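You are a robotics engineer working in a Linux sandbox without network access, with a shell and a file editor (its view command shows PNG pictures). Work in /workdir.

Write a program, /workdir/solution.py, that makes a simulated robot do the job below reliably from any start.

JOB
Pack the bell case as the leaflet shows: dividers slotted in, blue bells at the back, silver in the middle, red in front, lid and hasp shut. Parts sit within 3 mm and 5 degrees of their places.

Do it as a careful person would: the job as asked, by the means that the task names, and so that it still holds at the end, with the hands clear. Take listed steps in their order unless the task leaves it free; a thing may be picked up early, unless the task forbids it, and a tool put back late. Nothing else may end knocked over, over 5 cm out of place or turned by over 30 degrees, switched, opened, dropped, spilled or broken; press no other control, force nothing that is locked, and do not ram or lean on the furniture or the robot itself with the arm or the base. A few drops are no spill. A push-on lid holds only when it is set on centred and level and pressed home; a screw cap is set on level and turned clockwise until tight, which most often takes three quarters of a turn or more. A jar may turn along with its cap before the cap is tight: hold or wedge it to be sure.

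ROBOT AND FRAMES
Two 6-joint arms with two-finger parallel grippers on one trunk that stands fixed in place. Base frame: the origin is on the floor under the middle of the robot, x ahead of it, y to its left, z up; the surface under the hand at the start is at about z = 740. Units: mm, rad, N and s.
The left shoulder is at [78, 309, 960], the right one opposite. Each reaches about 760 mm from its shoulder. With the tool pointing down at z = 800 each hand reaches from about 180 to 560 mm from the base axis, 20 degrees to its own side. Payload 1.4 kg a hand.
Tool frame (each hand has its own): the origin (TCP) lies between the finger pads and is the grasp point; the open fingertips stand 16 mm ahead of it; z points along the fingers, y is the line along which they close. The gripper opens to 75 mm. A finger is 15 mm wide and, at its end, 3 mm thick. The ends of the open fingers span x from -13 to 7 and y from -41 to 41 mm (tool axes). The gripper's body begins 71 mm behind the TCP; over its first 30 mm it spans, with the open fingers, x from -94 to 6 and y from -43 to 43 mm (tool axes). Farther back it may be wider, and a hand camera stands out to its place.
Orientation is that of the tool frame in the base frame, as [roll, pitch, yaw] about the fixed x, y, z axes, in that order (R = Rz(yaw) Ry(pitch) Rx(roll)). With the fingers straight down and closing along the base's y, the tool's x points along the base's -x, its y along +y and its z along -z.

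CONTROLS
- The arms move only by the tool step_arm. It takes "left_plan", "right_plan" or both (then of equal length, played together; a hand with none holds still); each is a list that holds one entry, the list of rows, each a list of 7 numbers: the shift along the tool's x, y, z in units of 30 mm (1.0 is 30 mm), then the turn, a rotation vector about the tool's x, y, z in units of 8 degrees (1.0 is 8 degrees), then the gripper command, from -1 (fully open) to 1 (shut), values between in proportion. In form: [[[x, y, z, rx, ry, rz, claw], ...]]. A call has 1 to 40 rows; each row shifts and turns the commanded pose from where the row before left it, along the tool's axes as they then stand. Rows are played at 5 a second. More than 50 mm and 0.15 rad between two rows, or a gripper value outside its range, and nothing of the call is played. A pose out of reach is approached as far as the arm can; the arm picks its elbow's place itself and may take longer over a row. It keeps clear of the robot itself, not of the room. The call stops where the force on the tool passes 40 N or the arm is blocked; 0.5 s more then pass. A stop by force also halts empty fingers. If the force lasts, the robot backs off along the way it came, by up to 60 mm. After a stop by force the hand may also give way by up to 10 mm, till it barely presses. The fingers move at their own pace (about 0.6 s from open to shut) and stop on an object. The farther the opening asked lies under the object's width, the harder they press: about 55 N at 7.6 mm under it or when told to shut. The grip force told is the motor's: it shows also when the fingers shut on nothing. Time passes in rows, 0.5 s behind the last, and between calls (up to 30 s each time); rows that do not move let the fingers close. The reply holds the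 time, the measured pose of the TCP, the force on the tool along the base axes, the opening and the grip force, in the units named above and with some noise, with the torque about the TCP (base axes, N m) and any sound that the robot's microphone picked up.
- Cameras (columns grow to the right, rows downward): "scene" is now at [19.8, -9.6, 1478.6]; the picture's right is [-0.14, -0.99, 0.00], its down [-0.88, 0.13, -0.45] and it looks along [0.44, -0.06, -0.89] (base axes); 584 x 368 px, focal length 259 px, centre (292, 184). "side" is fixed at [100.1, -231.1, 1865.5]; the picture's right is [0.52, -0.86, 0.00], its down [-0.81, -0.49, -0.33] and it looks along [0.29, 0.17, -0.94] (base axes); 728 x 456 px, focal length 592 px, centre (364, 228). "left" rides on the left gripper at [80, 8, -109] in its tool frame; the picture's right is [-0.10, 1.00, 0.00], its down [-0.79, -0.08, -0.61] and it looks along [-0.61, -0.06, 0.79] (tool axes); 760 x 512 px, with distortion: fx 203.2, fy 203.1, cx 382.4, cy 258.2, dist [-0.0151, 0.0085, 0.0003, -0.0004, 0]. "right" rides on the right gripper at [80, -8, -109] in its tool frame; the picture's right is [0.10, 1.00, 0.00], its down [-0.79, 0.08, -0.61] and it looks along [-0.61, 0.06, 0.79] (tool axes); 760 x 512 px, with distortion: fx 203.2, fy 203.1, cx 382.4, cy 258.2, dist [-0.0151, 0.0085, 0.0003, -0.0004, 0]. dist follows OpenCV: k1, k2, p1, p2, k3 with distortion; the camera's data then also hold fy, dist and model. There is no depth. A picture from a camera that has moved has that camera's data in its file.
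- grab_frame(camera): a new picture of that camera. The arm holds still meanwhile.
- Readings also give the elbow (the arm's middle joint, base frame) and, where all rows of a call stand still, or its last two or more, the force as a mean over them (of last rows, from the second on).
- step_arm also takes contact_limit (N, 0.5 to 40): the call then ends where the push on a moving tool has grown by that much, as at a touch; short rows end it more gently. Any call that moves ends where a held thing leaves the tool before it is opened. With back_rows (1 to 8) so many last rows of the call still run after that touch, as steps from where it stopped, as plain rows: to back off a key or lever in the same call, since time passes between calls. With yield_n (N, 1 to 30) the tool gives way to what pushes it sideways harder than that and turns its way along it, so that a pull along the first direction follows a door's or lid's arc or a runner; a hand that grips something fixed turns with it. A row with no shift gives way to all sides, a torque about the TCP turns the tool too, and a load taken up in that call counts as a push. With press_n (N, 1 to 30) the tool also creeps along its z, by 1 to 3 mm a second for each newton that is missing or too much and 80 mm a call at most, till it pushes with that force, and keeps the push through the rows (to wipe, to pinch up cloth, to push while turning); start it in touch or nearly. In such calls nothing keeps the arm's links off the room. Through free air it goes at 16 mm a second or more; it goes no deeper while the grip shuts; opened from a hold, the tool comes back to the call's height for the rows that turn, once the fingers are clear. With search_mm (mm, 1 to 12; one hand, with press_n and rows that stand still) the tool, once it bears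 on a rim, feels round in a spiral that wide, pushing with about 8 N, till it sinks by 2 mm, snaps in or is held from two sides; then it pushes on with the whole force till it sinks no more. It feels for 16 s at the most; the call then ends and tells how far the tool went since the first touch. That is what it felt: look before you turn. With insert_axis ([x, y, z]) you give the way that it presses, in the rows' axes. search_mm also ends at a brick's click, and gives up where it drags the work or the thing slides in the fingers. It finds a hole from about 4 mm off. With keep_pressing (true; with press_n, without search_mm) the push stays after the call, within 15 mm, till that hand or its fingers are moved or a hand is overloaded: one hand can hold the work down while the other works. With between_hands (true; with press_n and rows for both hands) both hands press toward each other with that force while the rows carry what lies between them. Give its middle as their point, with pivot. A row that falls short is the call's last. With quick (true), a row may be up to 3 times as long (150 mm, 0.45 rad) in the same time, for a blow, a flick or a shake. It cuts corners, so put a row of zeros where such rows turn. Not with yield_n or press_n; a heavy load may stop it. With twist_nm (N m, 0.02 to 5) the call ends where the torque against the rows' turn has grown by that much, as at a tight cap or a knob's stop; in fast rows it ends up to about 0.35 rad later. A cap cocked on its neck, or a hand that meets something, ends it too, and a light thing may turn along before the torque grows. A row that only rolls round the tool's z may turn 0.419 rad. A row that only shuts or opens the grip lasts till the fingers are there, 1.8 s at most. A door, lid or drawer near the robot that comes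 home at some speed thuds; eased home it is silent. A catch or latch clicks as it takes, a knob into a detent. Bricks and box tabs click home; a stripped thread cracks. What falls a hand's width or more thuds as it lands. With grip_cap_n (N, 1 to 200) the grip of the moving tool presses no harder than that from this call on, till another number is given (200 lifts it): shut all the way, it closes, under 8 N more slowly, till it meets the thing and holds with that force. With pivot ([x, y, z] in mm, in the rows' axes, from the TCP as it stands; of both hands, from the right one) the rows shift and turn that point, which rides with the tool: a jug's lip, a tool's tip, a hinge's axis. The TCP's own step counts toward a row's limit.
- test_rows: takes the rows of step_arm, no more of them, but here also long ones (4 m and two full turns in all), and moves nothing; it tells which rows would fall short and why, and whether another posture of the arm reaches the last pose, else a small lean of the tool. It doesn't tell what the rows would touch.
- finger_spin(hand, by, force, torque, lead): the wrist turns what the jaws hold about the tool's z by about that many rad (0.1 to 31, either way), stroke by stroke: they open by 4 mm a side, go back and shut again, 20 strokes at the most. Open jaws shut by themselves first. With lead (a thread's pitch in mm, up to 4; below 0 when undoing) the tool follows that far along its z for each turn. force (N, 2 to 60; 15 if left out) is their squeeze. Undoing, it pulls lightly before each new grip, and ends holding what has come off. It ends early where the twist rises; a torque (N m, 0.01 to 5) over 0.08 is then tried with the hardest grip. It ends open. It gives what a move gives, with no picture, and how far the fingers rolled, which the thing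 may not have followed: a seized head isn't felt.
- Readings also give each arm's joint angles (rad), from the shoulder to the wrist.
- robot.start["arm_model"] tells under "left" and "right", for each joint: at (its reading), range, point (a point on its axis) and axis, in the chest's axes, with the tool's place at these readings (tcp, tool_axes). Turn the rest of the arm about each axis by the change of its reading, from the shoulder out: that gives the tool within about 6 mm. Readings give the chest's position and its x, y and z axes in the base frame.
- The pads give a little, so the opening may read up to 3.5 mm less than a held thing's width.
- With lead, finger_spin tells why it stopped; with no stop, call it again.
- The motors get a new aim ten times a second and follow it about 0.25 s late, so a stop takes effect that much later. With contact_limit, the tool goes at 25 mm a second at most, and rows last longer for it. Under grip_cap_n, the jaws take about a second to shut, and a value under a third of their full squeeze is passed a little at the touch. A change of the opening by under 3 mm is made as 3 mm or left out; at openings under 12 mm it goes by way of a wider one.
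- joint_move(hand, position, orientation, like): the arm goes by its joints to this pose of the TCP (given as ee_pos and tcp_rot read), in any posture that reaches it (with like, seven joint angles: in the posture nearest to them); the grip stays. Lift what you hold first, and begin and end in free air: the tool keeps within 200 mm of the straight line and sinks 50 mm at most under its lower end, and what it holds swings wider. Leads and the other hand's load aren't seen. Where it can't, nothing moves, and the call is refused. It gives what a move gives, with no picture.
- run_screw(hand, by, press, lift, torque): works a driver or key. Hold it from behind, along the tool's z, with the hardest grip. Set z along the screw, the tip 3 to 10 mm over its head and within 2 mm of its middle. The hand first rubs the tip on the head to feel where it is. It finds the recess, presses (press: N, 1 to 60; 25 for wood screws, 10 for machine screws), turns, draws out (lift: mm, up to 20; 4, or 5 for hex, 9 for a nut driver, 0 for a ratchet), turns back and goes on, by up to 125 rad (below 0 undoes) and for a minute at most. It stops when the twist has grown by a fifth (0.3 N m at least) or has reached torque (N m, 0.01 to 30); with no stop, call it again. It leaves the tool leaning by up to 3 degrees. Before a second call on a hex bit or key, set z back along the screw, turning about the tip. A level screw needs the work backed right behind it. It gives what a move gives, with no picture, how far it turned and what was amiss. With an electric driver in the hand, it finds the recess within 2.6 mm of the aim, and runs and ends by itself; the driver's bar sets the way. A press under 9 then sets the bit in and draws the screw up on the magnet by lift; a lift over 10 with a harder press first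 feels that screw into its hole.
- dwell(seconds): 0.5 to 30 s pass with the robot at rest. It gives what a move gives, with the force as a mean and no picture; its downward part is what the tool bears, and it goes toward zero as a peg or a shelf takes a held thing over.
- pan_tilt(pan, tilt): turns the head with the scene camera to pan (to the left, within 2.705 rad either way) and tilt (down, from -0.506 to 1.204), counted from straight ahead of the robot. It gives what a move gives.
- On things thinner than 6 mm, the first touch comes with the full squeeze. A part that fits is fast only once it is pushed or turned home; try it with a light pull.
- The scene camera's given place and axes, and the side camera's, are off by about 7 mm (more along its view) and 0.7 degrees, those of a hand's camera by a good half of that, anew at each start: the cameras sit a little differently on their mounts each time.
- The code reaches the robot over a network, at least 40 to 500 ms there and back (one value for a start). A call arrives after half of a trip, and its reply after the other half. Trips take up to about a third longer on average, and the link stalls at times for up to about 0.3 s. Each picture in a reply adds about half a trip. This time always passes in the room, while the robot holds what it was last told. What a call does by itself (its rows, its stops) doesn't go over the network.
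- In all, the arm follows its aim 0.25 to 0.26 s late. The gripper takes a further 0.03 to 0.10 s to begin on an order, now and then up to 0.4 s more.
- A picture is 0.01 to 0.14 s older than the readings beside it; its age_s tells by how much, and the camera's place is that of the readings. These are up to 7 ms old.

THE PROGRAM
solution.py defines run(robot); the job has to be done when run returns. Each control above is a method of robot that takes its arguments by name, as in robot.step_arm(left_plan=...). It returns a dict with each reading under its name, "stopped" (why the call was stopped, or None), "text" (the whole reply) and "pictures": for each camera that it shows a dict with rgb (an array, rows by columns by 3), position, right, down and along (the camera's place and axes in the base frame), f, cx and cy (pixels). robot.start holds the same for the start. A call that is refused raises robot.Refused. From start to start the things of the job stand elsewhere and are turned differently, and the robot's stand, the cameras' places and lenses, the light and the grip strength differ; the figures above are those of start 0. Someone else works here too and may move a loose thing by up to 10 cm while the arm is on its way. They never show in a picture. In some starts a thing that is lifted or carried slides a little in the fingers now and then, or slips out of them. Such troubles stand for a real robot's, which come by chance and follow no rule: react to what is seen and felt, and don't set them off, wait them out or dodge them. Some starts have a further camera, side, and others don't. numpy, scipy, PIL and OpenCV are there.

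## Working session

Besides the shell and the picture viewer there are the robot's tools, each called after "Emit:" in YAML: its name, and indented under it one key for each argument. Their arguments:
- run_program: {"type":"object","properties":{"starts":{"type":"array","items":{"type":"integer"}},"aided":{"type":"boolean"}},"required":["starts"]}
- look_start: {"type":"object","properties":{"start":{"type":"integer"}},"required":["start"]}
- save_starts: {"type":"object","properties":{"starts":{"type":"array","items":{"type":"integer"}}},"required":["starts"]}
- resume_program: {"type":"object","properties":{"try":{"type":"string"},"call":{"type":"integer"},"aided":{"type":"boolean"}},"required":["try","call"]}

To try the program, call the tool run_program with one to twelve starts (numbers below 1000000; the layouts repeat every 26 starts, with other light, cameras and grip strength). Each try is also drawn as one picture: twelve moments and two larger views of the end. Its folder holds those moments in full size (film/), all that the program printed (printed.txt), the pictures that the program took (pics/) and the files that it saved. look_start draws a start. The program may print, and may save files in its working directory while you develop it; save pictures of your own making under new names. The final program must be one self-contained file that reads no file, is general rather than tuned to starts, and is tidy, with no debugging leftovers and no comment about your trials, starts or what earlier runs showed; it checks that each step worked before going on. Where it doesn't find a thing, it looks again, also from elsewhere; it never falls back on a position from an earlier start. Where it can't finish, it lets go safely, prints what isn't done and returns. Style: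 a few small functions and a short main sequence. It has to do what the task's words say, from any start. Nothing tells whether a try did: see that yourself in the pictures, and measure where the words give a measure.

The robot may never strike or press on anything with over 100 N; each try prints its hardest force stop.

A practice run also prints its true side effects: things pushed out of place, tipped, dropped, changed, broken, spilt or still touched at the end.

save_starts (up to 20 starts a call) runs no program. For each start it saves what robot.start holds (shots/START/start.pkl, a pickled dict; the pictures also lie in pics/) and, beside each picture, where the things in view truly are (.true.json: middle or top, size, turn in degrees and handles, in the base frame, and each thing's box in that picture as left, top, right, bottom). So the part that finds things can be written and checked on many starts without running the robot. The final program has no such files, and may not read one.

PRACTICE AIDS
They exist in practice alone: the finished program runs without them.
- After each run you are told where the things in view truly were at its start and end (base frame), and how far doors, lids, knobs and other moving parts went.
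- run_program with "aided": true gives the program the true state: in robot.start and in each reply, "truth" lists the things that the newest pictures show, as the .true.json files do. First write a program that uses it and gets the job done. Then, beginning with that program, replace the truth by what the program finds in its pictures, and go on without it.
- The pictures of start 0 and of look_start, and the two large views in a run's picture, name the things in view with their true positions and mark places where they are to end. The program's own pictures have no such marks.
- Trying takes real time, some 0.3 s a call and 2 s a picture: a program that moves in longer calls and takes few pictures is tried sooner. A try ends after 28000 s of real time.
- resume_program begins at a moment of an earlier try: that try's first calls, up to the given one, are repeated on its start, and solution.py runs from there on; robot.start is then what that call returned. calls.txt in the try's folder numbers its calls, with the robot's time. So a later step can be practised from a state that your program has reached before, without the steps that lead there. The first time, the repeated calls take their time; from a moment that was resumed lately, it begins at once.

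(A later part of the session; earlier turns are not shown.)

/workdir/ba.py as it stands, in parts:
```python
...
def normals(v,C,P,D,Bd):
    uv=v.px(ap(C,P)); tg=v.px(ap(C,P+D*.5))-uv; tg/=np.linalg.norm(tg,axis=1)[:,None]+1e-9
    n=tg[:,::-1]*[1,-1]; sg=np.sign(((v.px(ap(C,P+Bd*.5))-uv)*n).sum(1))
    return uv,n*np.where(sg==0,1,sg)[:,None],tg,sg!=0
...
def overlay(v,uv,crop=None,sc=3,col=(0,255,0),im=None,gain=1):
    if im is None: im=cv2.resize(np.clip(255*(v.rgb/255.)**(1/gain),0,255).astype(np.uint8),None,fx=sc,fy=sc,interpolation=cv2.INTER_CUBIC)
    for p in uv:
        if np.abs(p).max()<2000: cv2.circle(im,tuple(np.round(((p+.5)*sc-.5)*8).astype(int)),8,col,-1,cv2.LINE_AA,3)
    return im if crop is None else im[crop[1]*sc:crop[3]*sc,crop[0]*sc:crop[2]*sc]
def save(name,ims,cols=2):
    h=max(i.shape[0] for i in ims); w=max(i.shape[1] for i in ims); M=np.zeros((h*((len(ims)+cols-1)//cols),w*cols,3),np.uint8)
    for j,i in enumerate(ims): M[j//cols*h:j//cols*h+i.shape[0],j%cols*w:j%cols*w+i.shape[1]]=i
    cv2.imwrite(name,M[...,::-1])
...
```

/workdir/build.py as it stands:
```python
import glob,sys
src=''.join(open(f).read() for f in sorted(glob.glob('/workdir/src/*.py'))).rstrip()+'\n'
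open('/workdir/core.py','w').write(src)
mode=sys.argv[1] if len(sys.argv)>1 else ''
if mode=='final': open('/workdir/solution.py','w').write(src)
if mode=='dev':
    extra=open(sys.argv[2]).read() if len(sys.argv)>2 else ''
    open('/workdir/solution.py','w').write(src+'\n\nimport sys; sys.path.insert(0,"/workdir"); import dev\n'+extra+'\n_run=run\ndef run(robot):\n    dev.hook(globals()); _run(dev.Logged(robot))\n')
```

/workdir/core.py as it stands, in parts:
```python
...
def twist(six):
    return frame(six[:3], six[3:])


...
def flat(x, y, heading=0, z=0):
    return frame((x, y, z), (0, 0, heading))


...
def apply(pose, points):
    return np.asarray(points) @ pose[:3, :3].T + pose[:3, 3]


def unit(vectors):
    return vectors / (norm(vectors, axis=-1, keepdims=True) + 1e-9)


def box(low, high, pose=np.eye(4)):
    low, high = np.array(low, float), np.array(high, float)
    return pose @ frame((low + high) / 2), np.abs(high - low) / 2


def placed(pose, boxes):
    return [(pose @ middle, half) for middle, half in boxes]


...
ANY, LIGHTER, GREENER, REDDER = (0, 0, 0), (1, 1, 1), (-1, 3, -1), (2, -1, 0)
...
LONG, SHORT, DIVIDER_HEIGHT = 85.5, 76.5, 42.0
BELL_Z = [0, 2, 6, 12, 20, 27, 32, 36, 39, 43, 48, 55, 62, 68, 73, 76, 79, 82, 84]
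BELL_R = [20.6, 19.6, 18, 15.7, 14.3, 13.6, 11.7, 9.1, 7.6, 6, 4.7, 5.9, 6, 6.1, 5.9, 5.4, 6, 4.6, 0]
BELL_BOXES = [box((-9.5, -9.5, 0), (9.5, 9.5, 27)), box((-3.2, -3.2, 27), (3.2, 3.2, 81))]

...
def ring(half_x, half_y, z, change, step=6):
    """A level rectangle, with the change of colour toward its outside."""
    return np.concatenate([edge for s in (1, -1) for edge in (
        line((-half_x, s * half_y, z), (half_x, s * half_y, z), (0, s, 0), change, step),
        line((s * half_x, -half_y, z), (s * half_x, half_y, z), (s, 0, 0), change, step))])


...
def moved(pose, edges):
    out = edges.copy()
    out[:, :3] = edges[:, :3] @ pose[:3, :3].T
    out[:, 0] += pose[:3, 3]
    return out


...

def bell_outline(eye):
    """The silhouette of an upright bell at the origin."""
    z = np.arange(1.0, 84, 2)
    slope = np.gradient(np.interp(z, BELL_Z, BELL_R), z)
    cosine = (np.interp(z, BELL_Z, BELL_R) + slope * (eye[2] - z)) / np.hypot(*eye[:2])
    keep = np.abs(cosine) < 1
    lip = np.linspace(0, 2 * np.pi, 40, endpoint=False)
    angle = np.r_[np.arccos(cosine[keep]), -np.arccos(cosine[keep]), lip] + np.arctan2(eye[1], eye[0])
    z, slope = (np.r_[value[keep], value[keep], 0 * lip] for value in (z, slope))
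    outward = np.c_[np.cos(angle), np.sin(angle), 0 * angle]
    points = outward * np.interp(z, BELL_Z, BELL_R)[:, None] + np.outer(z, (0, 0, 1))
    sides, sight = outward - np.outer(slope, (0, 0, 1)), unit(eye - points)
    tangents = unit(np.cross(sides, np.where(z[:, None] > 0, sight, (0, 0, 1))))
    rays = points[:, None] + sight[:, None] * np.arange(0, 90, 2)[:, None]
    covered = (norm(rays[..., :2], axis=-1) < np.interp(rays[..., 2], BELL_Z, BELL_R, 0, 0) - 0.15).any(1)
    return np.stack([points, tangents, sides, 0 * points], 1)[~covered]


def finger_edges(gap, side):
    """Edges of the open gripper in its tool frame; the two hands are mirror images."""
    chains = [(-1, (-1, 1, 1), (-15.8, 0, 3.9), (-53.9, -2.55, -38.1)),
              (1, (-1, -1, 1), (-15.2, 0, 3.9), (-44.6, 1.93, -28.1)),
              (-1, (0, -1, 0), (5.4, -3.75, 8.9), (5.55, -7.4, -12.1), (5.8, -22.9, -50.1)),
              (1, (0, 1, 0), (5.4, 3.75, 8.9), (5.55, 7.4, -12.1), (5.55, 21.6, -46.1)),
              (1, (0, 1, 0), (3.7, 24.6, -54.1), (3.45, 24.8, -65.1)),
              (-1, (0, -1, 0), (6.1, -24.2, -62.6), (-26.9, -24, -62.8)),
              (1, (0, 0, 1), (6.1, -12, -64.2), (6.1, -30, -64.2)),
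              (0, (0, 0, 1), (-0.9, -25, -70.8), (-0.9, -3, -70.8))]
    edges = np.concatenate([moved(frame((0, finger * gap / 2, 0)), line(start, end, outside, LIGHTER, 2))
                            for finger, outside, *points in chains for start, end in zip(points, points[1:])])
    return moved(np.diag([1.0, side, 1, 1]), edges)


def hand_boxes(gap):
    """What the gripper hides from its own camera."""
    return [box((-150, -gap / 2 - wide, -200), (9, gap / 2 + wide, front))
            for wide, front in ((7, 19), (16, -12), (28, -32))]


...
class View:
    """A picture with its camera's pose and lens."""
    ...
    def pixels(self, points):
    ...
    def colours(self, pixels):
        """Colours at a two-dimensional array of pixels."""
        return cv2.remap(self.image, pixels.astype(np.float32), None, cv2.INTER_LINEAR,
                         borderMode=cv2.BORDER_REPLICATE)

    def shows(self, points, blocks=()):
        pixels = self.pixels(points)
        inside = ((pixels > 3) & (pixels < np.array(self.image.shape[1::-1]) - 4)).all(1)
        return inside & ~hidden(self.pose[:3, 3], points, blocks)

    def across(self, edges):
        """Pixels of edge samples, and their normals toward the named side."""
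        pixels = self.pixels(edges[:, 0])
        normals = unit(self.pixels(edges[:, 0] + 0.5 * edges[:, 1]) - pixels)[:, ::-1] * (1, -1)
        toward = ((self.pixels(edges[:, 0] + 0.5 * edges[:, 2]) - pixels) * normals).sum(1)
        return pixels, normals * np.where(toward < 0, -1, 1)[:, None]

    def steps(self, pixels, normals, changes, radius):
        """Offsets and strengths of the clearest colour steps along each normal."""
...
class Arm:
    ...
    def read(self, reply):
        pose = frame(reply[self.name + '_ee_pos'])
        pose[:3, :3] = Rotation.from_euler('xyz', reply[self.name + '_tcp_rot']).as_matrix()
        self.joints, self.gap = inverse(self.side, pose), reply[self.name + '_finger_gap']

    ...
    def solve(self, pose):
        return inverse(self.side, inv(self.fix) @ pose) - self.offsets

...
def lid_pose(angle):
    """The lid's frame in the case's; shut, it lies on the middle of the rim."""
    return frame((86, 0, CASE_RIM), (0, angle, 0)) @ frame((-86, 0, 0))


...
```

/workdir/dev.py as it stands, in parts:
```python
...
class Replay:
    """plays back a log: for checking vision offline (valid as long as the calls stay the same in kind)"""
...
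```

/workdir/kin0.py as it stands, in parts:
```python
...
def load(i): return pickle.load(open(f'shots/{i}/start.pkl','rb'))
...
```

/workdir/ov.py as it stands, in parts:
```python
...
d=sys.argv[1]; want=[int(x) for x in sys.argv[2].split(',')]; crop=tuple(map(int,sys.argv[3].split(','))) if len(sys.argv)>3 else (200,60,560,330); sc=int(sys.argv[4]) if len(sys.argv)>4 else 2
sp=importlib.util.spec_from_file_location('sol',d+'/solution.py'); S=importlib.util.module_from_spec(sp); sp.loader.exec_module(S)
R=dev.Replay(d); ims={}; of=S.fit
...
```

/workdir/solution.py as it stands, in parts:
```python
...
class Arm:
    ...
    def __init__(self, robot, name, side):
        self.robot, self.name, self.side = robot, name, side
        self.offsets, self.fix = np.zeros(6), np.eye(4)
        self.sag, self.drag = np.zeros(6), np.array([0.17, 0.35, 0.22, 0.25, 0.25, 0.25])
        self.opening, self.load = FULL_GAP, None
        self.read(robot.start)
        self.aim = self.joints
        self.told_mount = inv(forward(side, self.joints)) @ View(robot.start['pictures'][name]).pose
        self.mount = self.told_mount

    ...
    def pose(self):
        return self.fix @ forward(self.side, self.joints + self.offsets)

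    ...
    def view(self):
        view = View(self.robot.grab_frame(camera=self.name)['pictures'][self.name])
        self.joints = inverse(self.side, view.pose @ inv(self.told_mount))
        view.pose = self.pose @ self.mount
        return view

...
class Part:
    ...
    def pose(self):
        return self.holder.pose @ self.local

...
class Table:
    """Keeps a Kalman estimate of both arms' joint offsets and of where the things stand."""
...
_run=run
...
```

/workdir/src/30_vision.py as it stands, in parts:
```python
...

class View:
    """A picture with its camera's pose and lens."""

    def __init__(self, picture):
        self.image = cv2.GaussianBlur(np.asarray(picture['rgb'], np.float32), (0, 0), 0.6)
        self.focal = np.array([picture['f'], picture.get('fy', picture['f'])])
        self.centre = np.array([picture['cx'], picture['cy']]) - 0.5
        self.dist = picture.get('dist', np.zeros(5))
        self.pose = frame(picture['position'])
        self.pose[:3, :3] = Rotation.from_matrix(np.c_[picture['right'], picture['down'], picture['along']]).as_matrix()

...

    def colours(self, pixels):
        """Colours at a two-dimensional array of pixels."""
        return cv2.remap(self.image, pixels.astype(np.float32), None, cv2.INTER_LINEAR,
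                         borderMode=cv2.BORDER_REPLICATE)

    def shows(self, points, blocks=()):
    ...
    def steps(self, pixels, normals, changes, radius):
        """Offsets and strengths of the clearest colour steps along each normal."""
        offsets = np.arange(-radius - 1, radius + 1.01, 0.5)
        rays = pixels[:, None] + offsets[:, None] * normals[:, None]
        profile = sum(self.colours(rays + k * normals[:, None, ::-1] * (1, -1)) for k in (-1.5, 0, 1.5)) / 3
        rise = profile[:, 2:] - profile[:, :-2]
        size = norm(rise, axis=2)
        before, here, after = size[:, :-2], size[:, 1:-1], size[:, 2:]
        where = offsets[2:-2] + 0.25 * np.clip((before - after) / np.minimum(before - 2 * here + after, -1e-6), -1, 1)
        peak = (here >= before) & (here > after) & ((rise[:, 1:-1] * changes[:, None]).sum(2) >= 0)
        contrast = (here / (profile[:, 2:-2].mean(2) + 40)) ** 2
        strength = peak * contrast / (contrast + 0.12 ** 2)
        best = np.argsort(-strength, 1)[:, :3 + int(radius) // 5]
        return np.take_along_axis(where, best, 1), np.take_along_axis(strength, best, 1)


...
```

View /workdir/v/a.png

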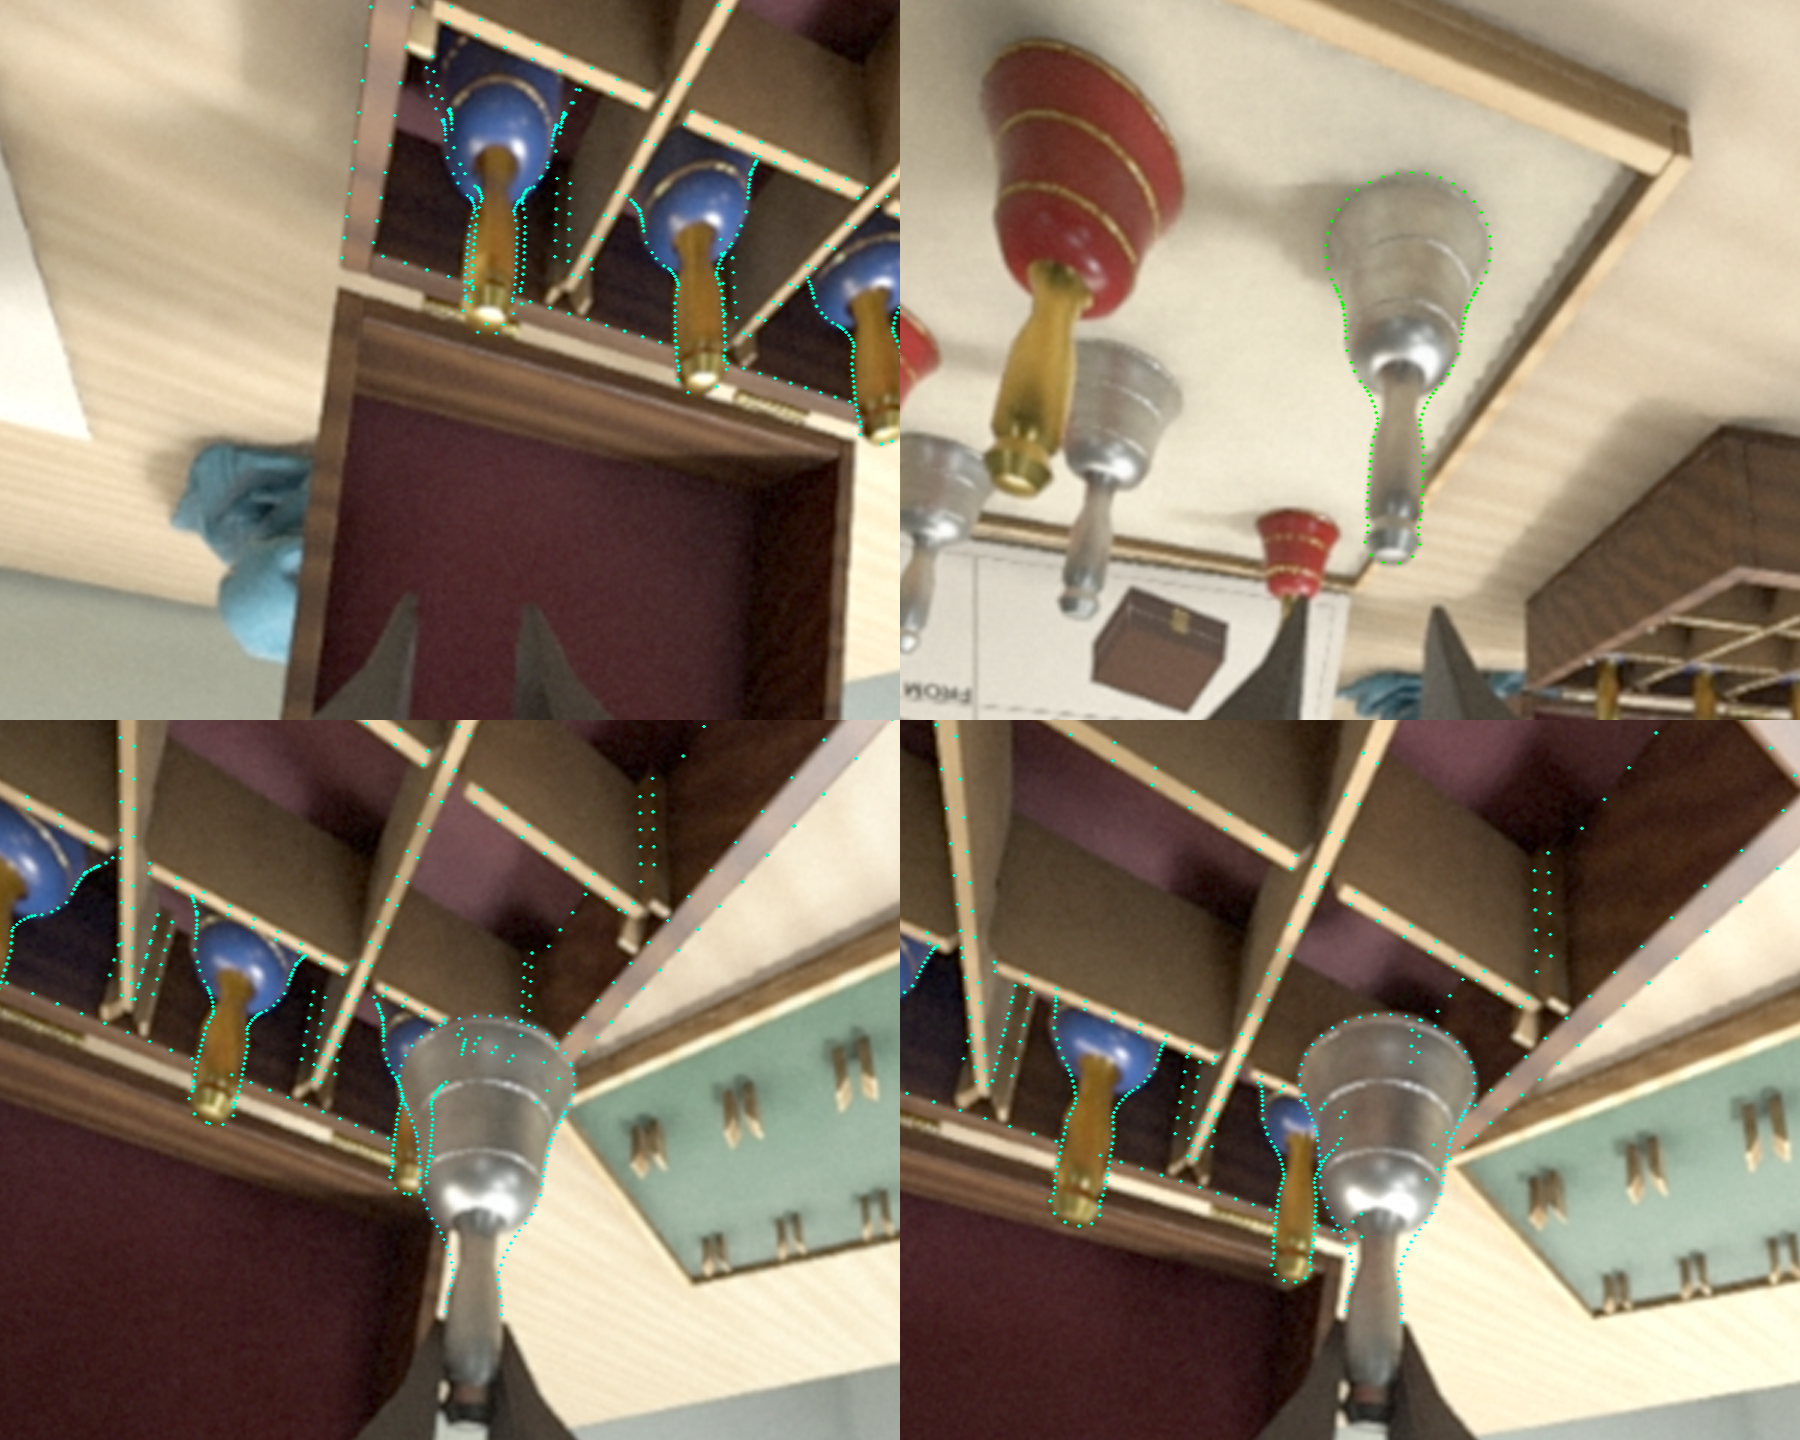

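```bash
cd /workdir && cat > cap.py <<'E'
"""replays runs and stores the belief at each look/measure: cap.py rundir... -> rundir/cap.pkl"""
import sys,dev,numpy as np,importlib.util,pickle,glob,io,contextlib
for d in sum([sorted(glob.glob(a)) for a in sys.argv[1:]],[]):
    sp=importlib.util.spec_from_file_location('sol',d+'/solution.py'); S=importlib.util.module_from_spec(sp); sp.loader.exec_module(S)
    R=dev.Replay(d); out={}
    def keep(tb,arm,view,what):
        old=out.get(R.n,{}).get('what',[])
        out[R.n]=dict(n=R.n,arm=arm.name,cam=view.pose.copy(),hand=arm.pose,gap=arm.gap,what=old+[what],things={t.name:t.pose for t in (tb.case,tb.rack,tb.tray)},
                      parts=[(p.kind,p.holder.name,p.pose) for p in tb.parts])
    ol,om=S.Table.look,S.Table.measure
    def look(tb,arm,thing,*a,**k):
        v=ol(tb,arm,thing,*a,**k); keep(tb,arm,v,thing.name); return v
    def measure(tb,view,arm,part,*a,**k):
        m=om(tb,view,arm,part,*a,**k); keep(tb,arm,view,tb.parts.index(part)); return m
    S.Table.look,S.Table.measure=look,measure
    try:
        with contextlib.redirect_stdout(io.StringIO()): S._run(R)
    except (IndexError,StopIteration): pass
    for n,c in out.items(): c['pic']=R.L[n][2]['pictures'][c['arm']]; c['truth']=R.L[n][2].get('truth')
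    pickle.dump(list(out.values()),open(d+'/cap.pkl','wb')); print(d,len(out))
E
time (python3 cap.py 'runs/015_start[04]' & python3 cap.py 'runs/015_start??'; wait)
python3 - <<'E'
import pickle,cv2,numpy as np
C=pickle.load(open('/workdir/runs/015_start4/cap.pkl','rb'))
H=[c for c in C if any(h==c['arm'] and k in('red','silver','blue') for k,h,T in c['parts'])]
print([c['n'] for c in H])
ims=[cv2.resize(np.asarray(c['pic']['rgb'])[130:260,335:430],None,fx=6,fy=6,interpolation=cv2.INTER_CUBIC) for c in (H[1],H[9],H[-1])]
cv2.imwrite('/workdir/v/a.png',np.hstack(ims)[...,::-1])
E
```

```text
runs/015_start0 48
runs/015_start4 78
runs/015_start10 68
runs/015_start24 71
[135, 137, 167, 169, 192, 194, 217, 219, 237, 239, 266, 268, 292, 294, 319, 321, 339, 341, 360, 362, 382, 384]
real	2m0.643s
user	3m47.006s
sys	0m7.683s
```

View /workdir/v/a.png

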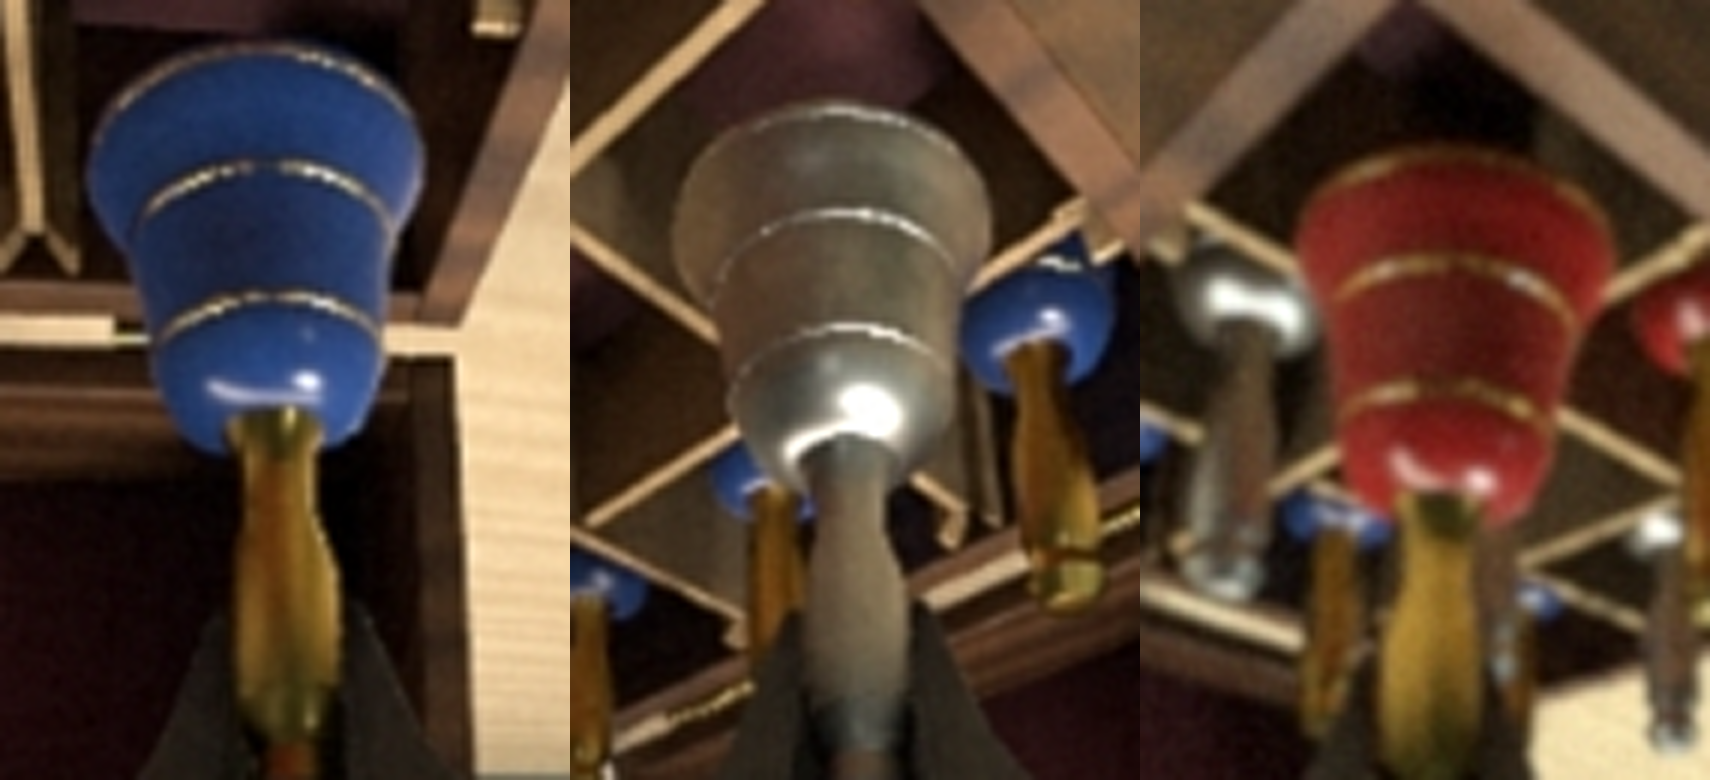

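```bash
cd /workdir && cat > g_bell3.py <<'E'
import pickle,glob,numpy as np,core,sys
from core import *
np.set_printoptions(suppress=True,linewidth=220,precision=2,floatmode='fixed')
Z=np.array([0,1.5,3,5,8,11,15,20,24,27,30,33,35,37,39,41,43,46,49,52,55,58,62,66,70,73,75,77,79,81,82.5,83.5,84.])
Rr=np.interp(Z,BELL_Z,BELL_R)
def outline(eye,Z,Rr):
    z=np.arange(.25,Z[-1],.5); r=np.interp(z,Z,Rr); slope=np.gradient(r,z)
    c=(r+slope*(eye[2]-z))/np.hypot(*eye[:2]); keep=np.abs(c)<1; keep&=(np.arange(len(z))%3==0)|(np.abs(slope)>.5)
    lip=np.linspace(0,2*np.pi,40,endpoint=False)
    ang=np.r_[np.arccos(c[keep]),-np.arccos(c[keep]),lip]+np.arctan2(eye[1],eye[0])
    z,slope=(np.r_[v[keep],v[keep],0*lip] for v in (z,slope))
    o=np.c_[np.cos(ang),np.sin(ang),0*ang]; P=o*np.interp(z,Z,Rr)[:,None]+np.outer(z,(0,0,1))
    sides,sight=o-np.outer(slope,(0,0,1)),unit(eye-P)
    t=unit(np.cross(sides,np.where(z[:,None]>0,sight,(0,0,1))))
    rays=P[:,None]+sight[:,None]*np.arange(0,90,1)[:,None]
    cov=(norm(rays[...,:2],axis=-1)<np.interp(rays[...,2],Z,Rr,0,0)-.1).any(1)
    return np.stack([P,t,sides,o],1)[~cov]
big=[box((-19,-19,0),(19,19,36)),box((-7,-7,30),(7,7,85))]
F=[]
for d in sorted(glob.glob('runs/015_start*')):
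    for c in pickle.load(open(d+'/cap.pkl','rb')):
        B=[(k,T) for k,h,T in c['parts'] if h=='tray']
        if len(B)<4 or not c['truth'] or 'case' in c['what'] or 'rack' in c['what']: continue
        if c['what'][0]!='tray' and c['parts'][c['what'][0]][1]!='tray': continue
        tr=[t for t in c['truth'] if t['name'].endswith('souvenir bell') and abs(t['centre'][2]-788)<.6 and t['tilt']==0]
        if len(tr)<4: continue
        # align belief to truth
        tp=np.array([t['centre'][:2] for t in tr]); bp=np.array([T[:2,3] for k,T in B]); sh=np.zeros(2)
        for it in range(3):
            m=norm(tp[:,None]-(bp+sh)[None],axis=2).argmin(1); sh=np.median(tp-bp[m],0)
        A=cv2.estimateAffinePartial2D(bp[m],tp,ransacReprojThreshold=3)[0]; a=np.degrees(np.arctan2(A[1,0],A[0,0])); c0=bp[m].mean(0); c1=A[:,:2]@c0+A[:,2]
        G=flat(*c1,a)@flat(*-c0); v=View(c['pic']); v.pose=G@c['cam']
        F.append((d,c['n'],v,G@c['hand'],c['gap'],tr))
print(len(F))
def frame_res(v,hand,gap,tr,Z,Rr):
    eye=v.pose[:3,3]; E=[];col=[]
    for t in tr:
        T=flat(*t['centre'][:2],0,746); e=moved(T,outline(apply(inv(T),eye),Z,Rr))
        bl=placed(hand,hand_boxes(gap))+[b for u in tr if u is not t for b in placed(flat(*u['centre'][:2],0,746),big)]
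        e=e[v.shows(e[:,0],bl)]; E.append(e); col+=[t['name'][0]]*len(e)
    E=np.concatenate(E); px,n=v.across(E); w,s=v.steps(px,n,0*E[:,3],3)
    sc=s*np.exp(-.5*(w/1.2)**2); k=sc.argmax(1); r=w[np.arange(len(k)),k]; s=s[np.arange(len(k)),k]*(sc.max(1)>0.02)
    C=v.pose; J=np.stack([((v.pixels(apply(C@twist(.01*e)@inv(C),E[:,0]))-px)*n).sum(1)/.01 for e in np.eye(6)],1)
    g=((v.pixels(E[:,0]+.01*E[:,3])-px)*n).sum(1)/.01
    hat=np.stack([np.interp(E[:,0,2]-746,Z,e) for e in np.eye(len(Z))],1)*g[:,None]
    gz=((v.pixels(E[:,0]+(0,0,.01))-px)*n).sum(1)/.01*np.clip((E[:,0,2]-746-75)/5,0,1)
    b=v.colours((px+r[:,None]*n)[:,None]+np.array([-1.5,1.5])[:,None]*n[:,None]).mean(2); pol=np.clip(np.log((b[:,1]+5)/(b[:,0]+5)),-1.5,1.5)
    return r,s,J,np.c_[hat,gz,pol,np.ones(len(r))]
for it in range(7):
    H=0;b=0;tot=0;cnt=0;rr=0
    keep=[]
    for d,n,v,hand,gap,tr in F:
        for k in range(4 if it==0 else 1):
            r,s,J,G=frame_res(v,hand,gap,tr,Z,Rr)
            if it: r=r-G[:,-2:]@pb
            w=s*np.exp(-.5*(r/(1.5 if it==0 else .7))**2)
            Hp=J.T@(w[:,None]*J)+np.diag([.02]*3+[.3]*3); x=np.linalg.solve(Hp,J.T@(w*r)); v.pose=v.pose@inv(twist(x))
        r=r-J@x; w=s*np.exp(-.5*(r/.6)**2)
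        if w.mean()<.35: continue
        K=J.T@(w[:,None]*G); H=H+G.T@(w[:,None]*G)-K.T@np.linalg.solve(Hp,K); b=b+G.T@(w*r); tot+=w.sum(); cnt+=len(w); rr+=(w*r*r).sum()
    if it==0: pb=np.zeros(2)
    dg=1.3*np.linalg.solve(H+np.diag([8.]*len(Z)+[3,1,1]),b); Rr=Rr+dg[:len(Z)]; Rr[-1]=0; Z=Z+dg[-3]*np.clip((Z-75)/5,0,1); pb=pb+dg[-2:]
    print(it,'match %.3f rms %.3f'%(tot/cnt,np.sqrt(rr/tot)),'top',Z[-1].round(2),'pol,const',pb,flush=True)
print(np.c_[Z,Rr,np.interp(Z,BELL_Z,BELL_R)].T)
pickle.dump((Z,Rr),open('bell.pkl','wb'))
E
time python3 g_bell3.py
```

```text
64
0 match 0.533 rms 0.388 top 84.3 pol,const [-0.26 -0.14]
1 match 0.564 rms 0.353 top 84.08 pol,const [-0.37 -0.09]
2 match 0.555 rms 0.353 top 84.33 pol,const [-0.41 -0.09]
3 match 0.562 rms 0.348 top 83.95 pol,const [-0.44 -0.05]
4 match 0.558 rms 0.353 top 84.46 pol,const [-0.44 -0.08]
5 match 0.559 rms 0.355 top 81.55 pol,const [-0.52  0.19]
6 match 0.468 rms 0.439 top 83.65 pol,const [-0.48  0.05]
[[ 0.00  1.50  3.00  5.00  8.00 11.00 15.00 20.00 24.00 27.00 30.00 33.00 35.00 37.00 39.00 41.00 43.00 46.00 49.00 52.00 55.00 58.00 62.00 66.00 70.00 73.00 75.00 76.29 77.57 80.04 82.15 83.15 83.65]
 [20.38 20.11 20.09 19.20 17.76 16.66 15.47 14.44 14.19 14.49 13.84 12.44 10.52  8.83  4.44  5.81  4.23  3.56  4.04  5.45  6.11  6.01  6.02  6.02  6.36  6.71  3.20  4.70  7.30  5.76  4.24  3.78  0.00]
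 [20.60 19.85 19.20 18.40 17.23 16.08 15.18 14.30 13.90 13.60 12.46 11.05  9.75  8.60  7.60  6.80  6.00  5.22  4.87  5.39  5.90  5.94  6.00  6.07  6.02  5.90  5.57  5.46  5.71  5.51  4.27  1.97  0.82]]
real	0m9.805s
user	0m17.124s
sys	0m0.318s
```

```bash
cd /workdir && python3 - <<'E'
p='src/30_vision.py'; s=open(p).read()
s=s.replace("""        self.image = cv2.GaussianBlur(np.asarray(picture['rgb'], np.float32), (0, 0), 0.6)
""","""        self.image = cv2.GaussianBlur(np.asarray(picture['rgb'], np.float32) ** GAMMA, (0, 0), 0.6) ** (1 / GAMMA)
""")
s=s.replace("""        profile = sum(self.colours(rays + k * normals[:, None, ::-1] * (1, -1)) for k in (-1.5, 0, 1.5)) / 3
        rise = profile[:, 2:] - profile[:, :-2]
        size = norm(rise, axis=2)
""","""        light = sum(sample(self.light, rays + k * normals[:, None, ::-1] * (1, -1)) for k in (-1.5, 0, 1.5)) / 3
        profile = light ** (1 / GAMMA)
        rise = (profile[:, 2:] - profile[:, :-2])[:, 1:-1]
        size = norm(light[:, 2:] - light[:, :-2], axis=2)
""")
s=s.replace("((rise[:, 1:-1] * changes[:, None]).sum(2) >= 0)","((rise * changes[:, None]).sum(2) >= 0)")
s=s.replace("contrast = (here / (profile","contrast = (norm(rise, axis=2) / (profile")
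s=s.replace("""        self.image = cv2.GaussianBlur(np.asarray(picture['rgb'], np.float32) ** GAMMA, (0, 0), 0.6) ** (1 / GAMMA)
""","""        self.light = cv2.GaussianBlur(np.asarray(picture['rgb'], np.float32) ** GAMMA, (0, 0), 0.6)
        self.image = self.light ** (1 / GAMMA)
""")
s=s.replace('''    def colours(self, pixels):
        """Colours at a two-dimensional array of pixels."""
        return cv2.remap(self.image, pixels.astype(np.float32), None, cv2.INTER_LINEAR,
                         borderMode=cv2.BORDER_REPLICATE)
''','''    def colours(self, pixels):
        return sample(self.image, pixels)
''')
s=s.replace('''class View:
''','''GAMMA = 2.2


def sample(image, pixels):
    """An image's values at a two-dimensional array of pixels."""
    return cv2.remap(image, np.float32(pixels), None, cv2.INTER_LINEAR, borderMode=cv2.BORDER_REPLICATE)


class View:
''')
open(p,'w').write(s)
s=open('g_bell3.py').read()
a=s.index("Z=np.array"); b=s.index("def outline")
s=s[:a]+"""Z=np.array([0,2.5,5,8,11,15,20,25,29,33,35.5,37.3,38.3,41,44,47,51,55,62,70,75.5,78.5,83,84.])
Rr=np.array([20.4,20.2,19.2,17.8,16.7,15.5,14.4,14.2,14,12.4,10.2,8,5,4.9,4.2,4,5,6.1,6,6,5,6.2,4,0]); BELL_Z,BELL_R=Z.copy(),Rr.copy()
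core.GAMMA=float(sys.argv[1])
"""+s[b:]
s=s.replace("dg=1.3*np","dg=np").replace("[8.]*len(Z)+[3,1,1]","[25.]*len(Z)+[20,1,1]").replace("range(7)","range(8)").replace("    print(it,","    if it>5: print(it,")
open('g_bell3.py','w').write(s)
E
python3 build.py; for g in 1 1.6 2.2; do echo gamma $g; python3 g_bell3.py $g | head -5; done
```

```text
gamma 1
64
6 match 0.589 rms 0.336 top 84.76 pol,const [-0.43 -0.06]
7 match 0.588 rms 0.336 top 84.73 pol,const [-0.44 -0.05]
[[ 0.00  2.50  5.00  8.00 11.00 15.00 20.00 25.00 29.00 33.00 35.50 37.30 38.30 41.00 44.00 47.00 51.00 55.00 62.00 70.00 75.58 79.03 83.73 84.73]
 [20.41 20.53 18.74 17.54 16.51 15.35 14.43 14.10 13.40 11.66  9.23  6.42  5.07  4.49  4.18  4.28  5.22  6.03  6.08  6.29  5.30  6.16  3.86  0.00]
gamma 1.6
64
6 match 0.586 rms 0.327 top 84.74 pol,const [-0.28 -0.06]
7 match 0.585 rms 0.327 top 84.73 pol,const [-0.28 -0.05]
[[ 0.00  2.50  5.00  8.00 11.00 15.00 20.00 25.00 29.00 33.00 35.50 37.30 38.30 41.00 44.00 47.00 51.00 55.00 62.00 70.00 75.58 79.03 83.73 84.73]
 [20.46 20.55 18.78 17.55 16.53 15.38 14.45 14.12 13.43 11.66  9.19  6.37  5.09  4.51  4.19  4.30  5.25  6.04  6.09  6.30  5.31  6.18  3.81  0.00]
gamma 2.2
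64
6 match 0.575 rms 0.324 top 84.72 pol,const [-0.17 -0.06]
7 match 0.575 rms 0.323 top 84.72 pol,const [-0.17 -0.05]
[[ 0.00  2.50  5.00  8.00 11.00 15.00 20.00 25.00 29.00 33.00 35.50 37.30 38.30 41.00 44.00 47.00 51.00 55.00 62.00 70.00 75.57 79.02 83.72 84.72]
 [20.50 20.56 18.82 17.58 16.55 15.40 14.47 14.13 13.46 11.67  9.17  6.35  5.09  4.52  4.21  4.31  5.26  6.05  6.10  6.31  5.34  6.19  3.81  0.00]
```

```bash
cd /workdir && cat >> g_bell3.py <<'E'
zs=np.arange(-2,45,.5); acc={'r':[],'s':[],'b':[]}
for d,n,v,hand,gap,tr in F:
    eye=v.pose[:3,3]
    for t in tr:
        T=flat(*t['centre'][:2],0,746); e=apply(inv(T),eye)
        if norm(e)>230 or np.hypot(*e[:2])<.55*e[2]: continue
        a=np.arctan2(e[1],e[0])+np.linspace(-.8,.8,9); r=np.interp(zs,Z,Rr)
        P=apply(T,np.stack([r[:,None]*np.cos(a),r[:,None]*np.sin(a),zs[:,None]+0*a],-1))
        bl=placed(hand,hand_boxes(gap))+[b for u in tr if u is not t for b in placed(flat(*u['centre'][:2],0,746),big)]
        if v.shows(P.reshape(-1,3),bl).all(): acc[t['name'][0]].append(v.colours(v.pixels(P)).mean(1))
np.set_printoptions(precision=0,linewidth=400)
for k,ch in (('r',1),('b',0),('s',1)):
    m=np.mean(acc[k],0)[:,ch]; print(k,len(acc[k]),' '.join('%g:%d'%(z,x) for z,x in zip(zs,m) if z<6 or 9<z<15 or 23<z<31 or z>35))
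E
python3 g_bell3.py 2.2 | tail -3
```

```text
r 5 -2:151 -1.5:148 -1:143 -0.5:137 0:127 0.5:113 1:98 1.5:87 2:81 2.5:75 3:54 3.5:39 4:35 4.5:35 5:35 5.5:36 9.5:35 10:35 10.5:36 11:40 11.5:49 12:65 12.5:82 13:87 13.5:74 14:56 14.5:43 23.5:37 24:37 24.5:37 25:37 25.5:39 26:45 26.5:56 27:71 27.5:80 28:78 28.5:63 29:47 29.5:36 30:32 30.5:31 35.5:58 36:68 36.5:74 37:71 37.5:62 38:59 38.5:60 39:63 39.5:67 40:71 40.5:77 41:82 41.5:88 42:93 42.5:99 43:103 43.5:107 44:110 44.5:113
b 14 -2:153 -1.5:150 -1:146 -0.5:140 0:132 0.5:121 1:111 1.5:102 2:95 2.5:88 3:68 3.5:49 4:40 4.5:38 5:38 5.5:39 9.5:39 10:40 10.5:42 11:47 11.5:57 12:73 12.5:88 13:94 13.5:87 14:71 14.5:56 23.5:41 24:41 24.5:41 25:42 25.5:46 26:54 26.5:66 27:80 27.5:89 28:89 28.5:78 29:63 29.5:48 30:40 30.5:37 35.5:63 36:66 36.5:74 37:80 37.5:75 38:74 38.5:78 39:83 39.5:88 40:94 40.5:100 41:105 41.5:110 42:115 42.5:120 43:125 43.5:129 44:132 44.5:134
s 21 -2:127 -1.5:124 -1:121 -0.5:117 0:112 0.5:107 1:103 1.5:100 2:100 2.5:100 3:98 3.5:97 4:99 4.5:101 5:102 5.5:103 9.5:104 10:104 10.5:104 11:104 11.5:104 12:106 12.5:110 13:114 13.5:112 14:108 14.5:105 23.5:104 24:103 24.5:102 25:102 25.5:102 26:102 26.5:103 27:106 27.5:109 28:111 28.5:106 29:101 29.5:96 30:93 30.5:90 35.5:143 36:153 36.5:159 37:132 37.5:89 38:72 38.5:70 39:71 39.5:73 40:76 40.5:78 41:82 41.5:85 42:88 42.5:92 43:95 43.5:98 44:101 44.5:103
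```

```bash
cd /workdir && python3 - <<'E'
p='src/20_shapes.py'; s=open(p).read()
a=s.index("BELL_Z ="); b=s.index("BELL_BOXES")
s=s[:a]+"""BELL_Z = [0, 2.5, 5, 8, 11, 15, 20, 25, 29, 33, 35.5, 37.3, 38.3, 44, 47, 51, 55, 70, 75.5, 79, 83.6, 84.6]
BELL_R = [20.5, 20.5, 18.8, 17.6, 16.55, 15.4, 14.5, 14.1, 13.5, 11.7, 9.2, 6.4, 5, 4.2, 4.3, 5.3, 6.05, 6.2, 5.3, 6.2, 3.8, 0]
"""+s[b:]
a=s.index("def bell_outline"); b=s.index("def finger_edges")
s=s[:a]+'''def bell_outline(eye):
    """The silhouette and the bright rings of an upright bell at the origin."""
    def surface(z, angle):
        z, angle = np.broadcast_arrays(z, angle + np.arctan2(eye[1], eye[0]))
        outward = np.c_[np.cos(angle), np.sin(angle), 0 * angle]
        return outward * np.interp(z, BELL_Z, BELL_R)[:, None] + np.outer(z, (0, 0, 1)), outward

    z = np.r_[1:33:2.0, 33:38, 39:78:2.5, 78:84.7:0.5]
    slope = np.gradient(np.interp(z, BELL_Z, BELL_R), z)
    cosine = (np.interp(z, BELL_Z, BELL_R) + slope * (eye[2] - z)) / np.hypot(*eye[:2])
    z, slope, cosine = (value[np.abs(cosine) < 1] for value in (z, slope, cosine))
    edges = []
    for sign in (1, -1):
        points, outward = surface(z, sign * np.arccos(cosine))
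        sides = outward - np.outer(slope, (0, 0, 1))
        edges.append(np.stack([points, unit(np.cross(sides, eye - points)), sides, 0 * points], 1))
    arcs = [(0, 0, np.linspace(-3, 3, 36))] + [(z + side, -side, np.linspace(-1.1, 1.1, 8))
                                               for z in (13, 27.8) for side in (1, -1)]
    for z, side, angles in arcs:
        points, outward = surface(z, angles)
        edges.append(np.stack([points, np.cross(outward, (0, 0, 1)), 0 * points + (0, 0, side) if side else outward,
                               0 * points + (abs(side), abs(side), 0)], 1))
    edges = np.concatenate(edges)
    rays = edges[:, :1] + unit(eye - edges[:, :1]) * np.arange(0, 90, 1.5)[:, None]
    return edges[(norm(rays[..., :2], axis=-1) > np.interp(rays[..., 2], BELL_Z, BELL_R, 0, 0) - 0.15).all(1)]


'''+s[b:]
open(p,'w').write(s)
E
python3 build.py; python3 - <<'E'
import pickle,cv2,numpy as np,ba
from core import *
C=pickle.load(open('/workdir/runs/015_start24/cap.pkl','rb'))
H=[c for c in C if c['what'][0]=='case']
ims=[]
for c in (H[0],H[15]):
    v=View(c['pic']); v.pose=c['cam']; L=c['things']['case']@lid_pose(100)
    P=np.concatenate([ring(85.15,94.5,0,ANY)[:,0],ring(77.9,86.9,0,ANY)[:,0],ring(77.9,86.9,38,ANY)[:,0],ring(85.15,94.5,46,ANY)[:,0]])
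    class V: rgb=c['pic']['rgb']
    ims.append(ba.overlay(V,v.pixels(apply(L,P)),None,3,(0,255,0),None,1.8)[150:1050,700:1600])
ba.save('v/a.png',ims,2)
E
```

```text
(no output)
```

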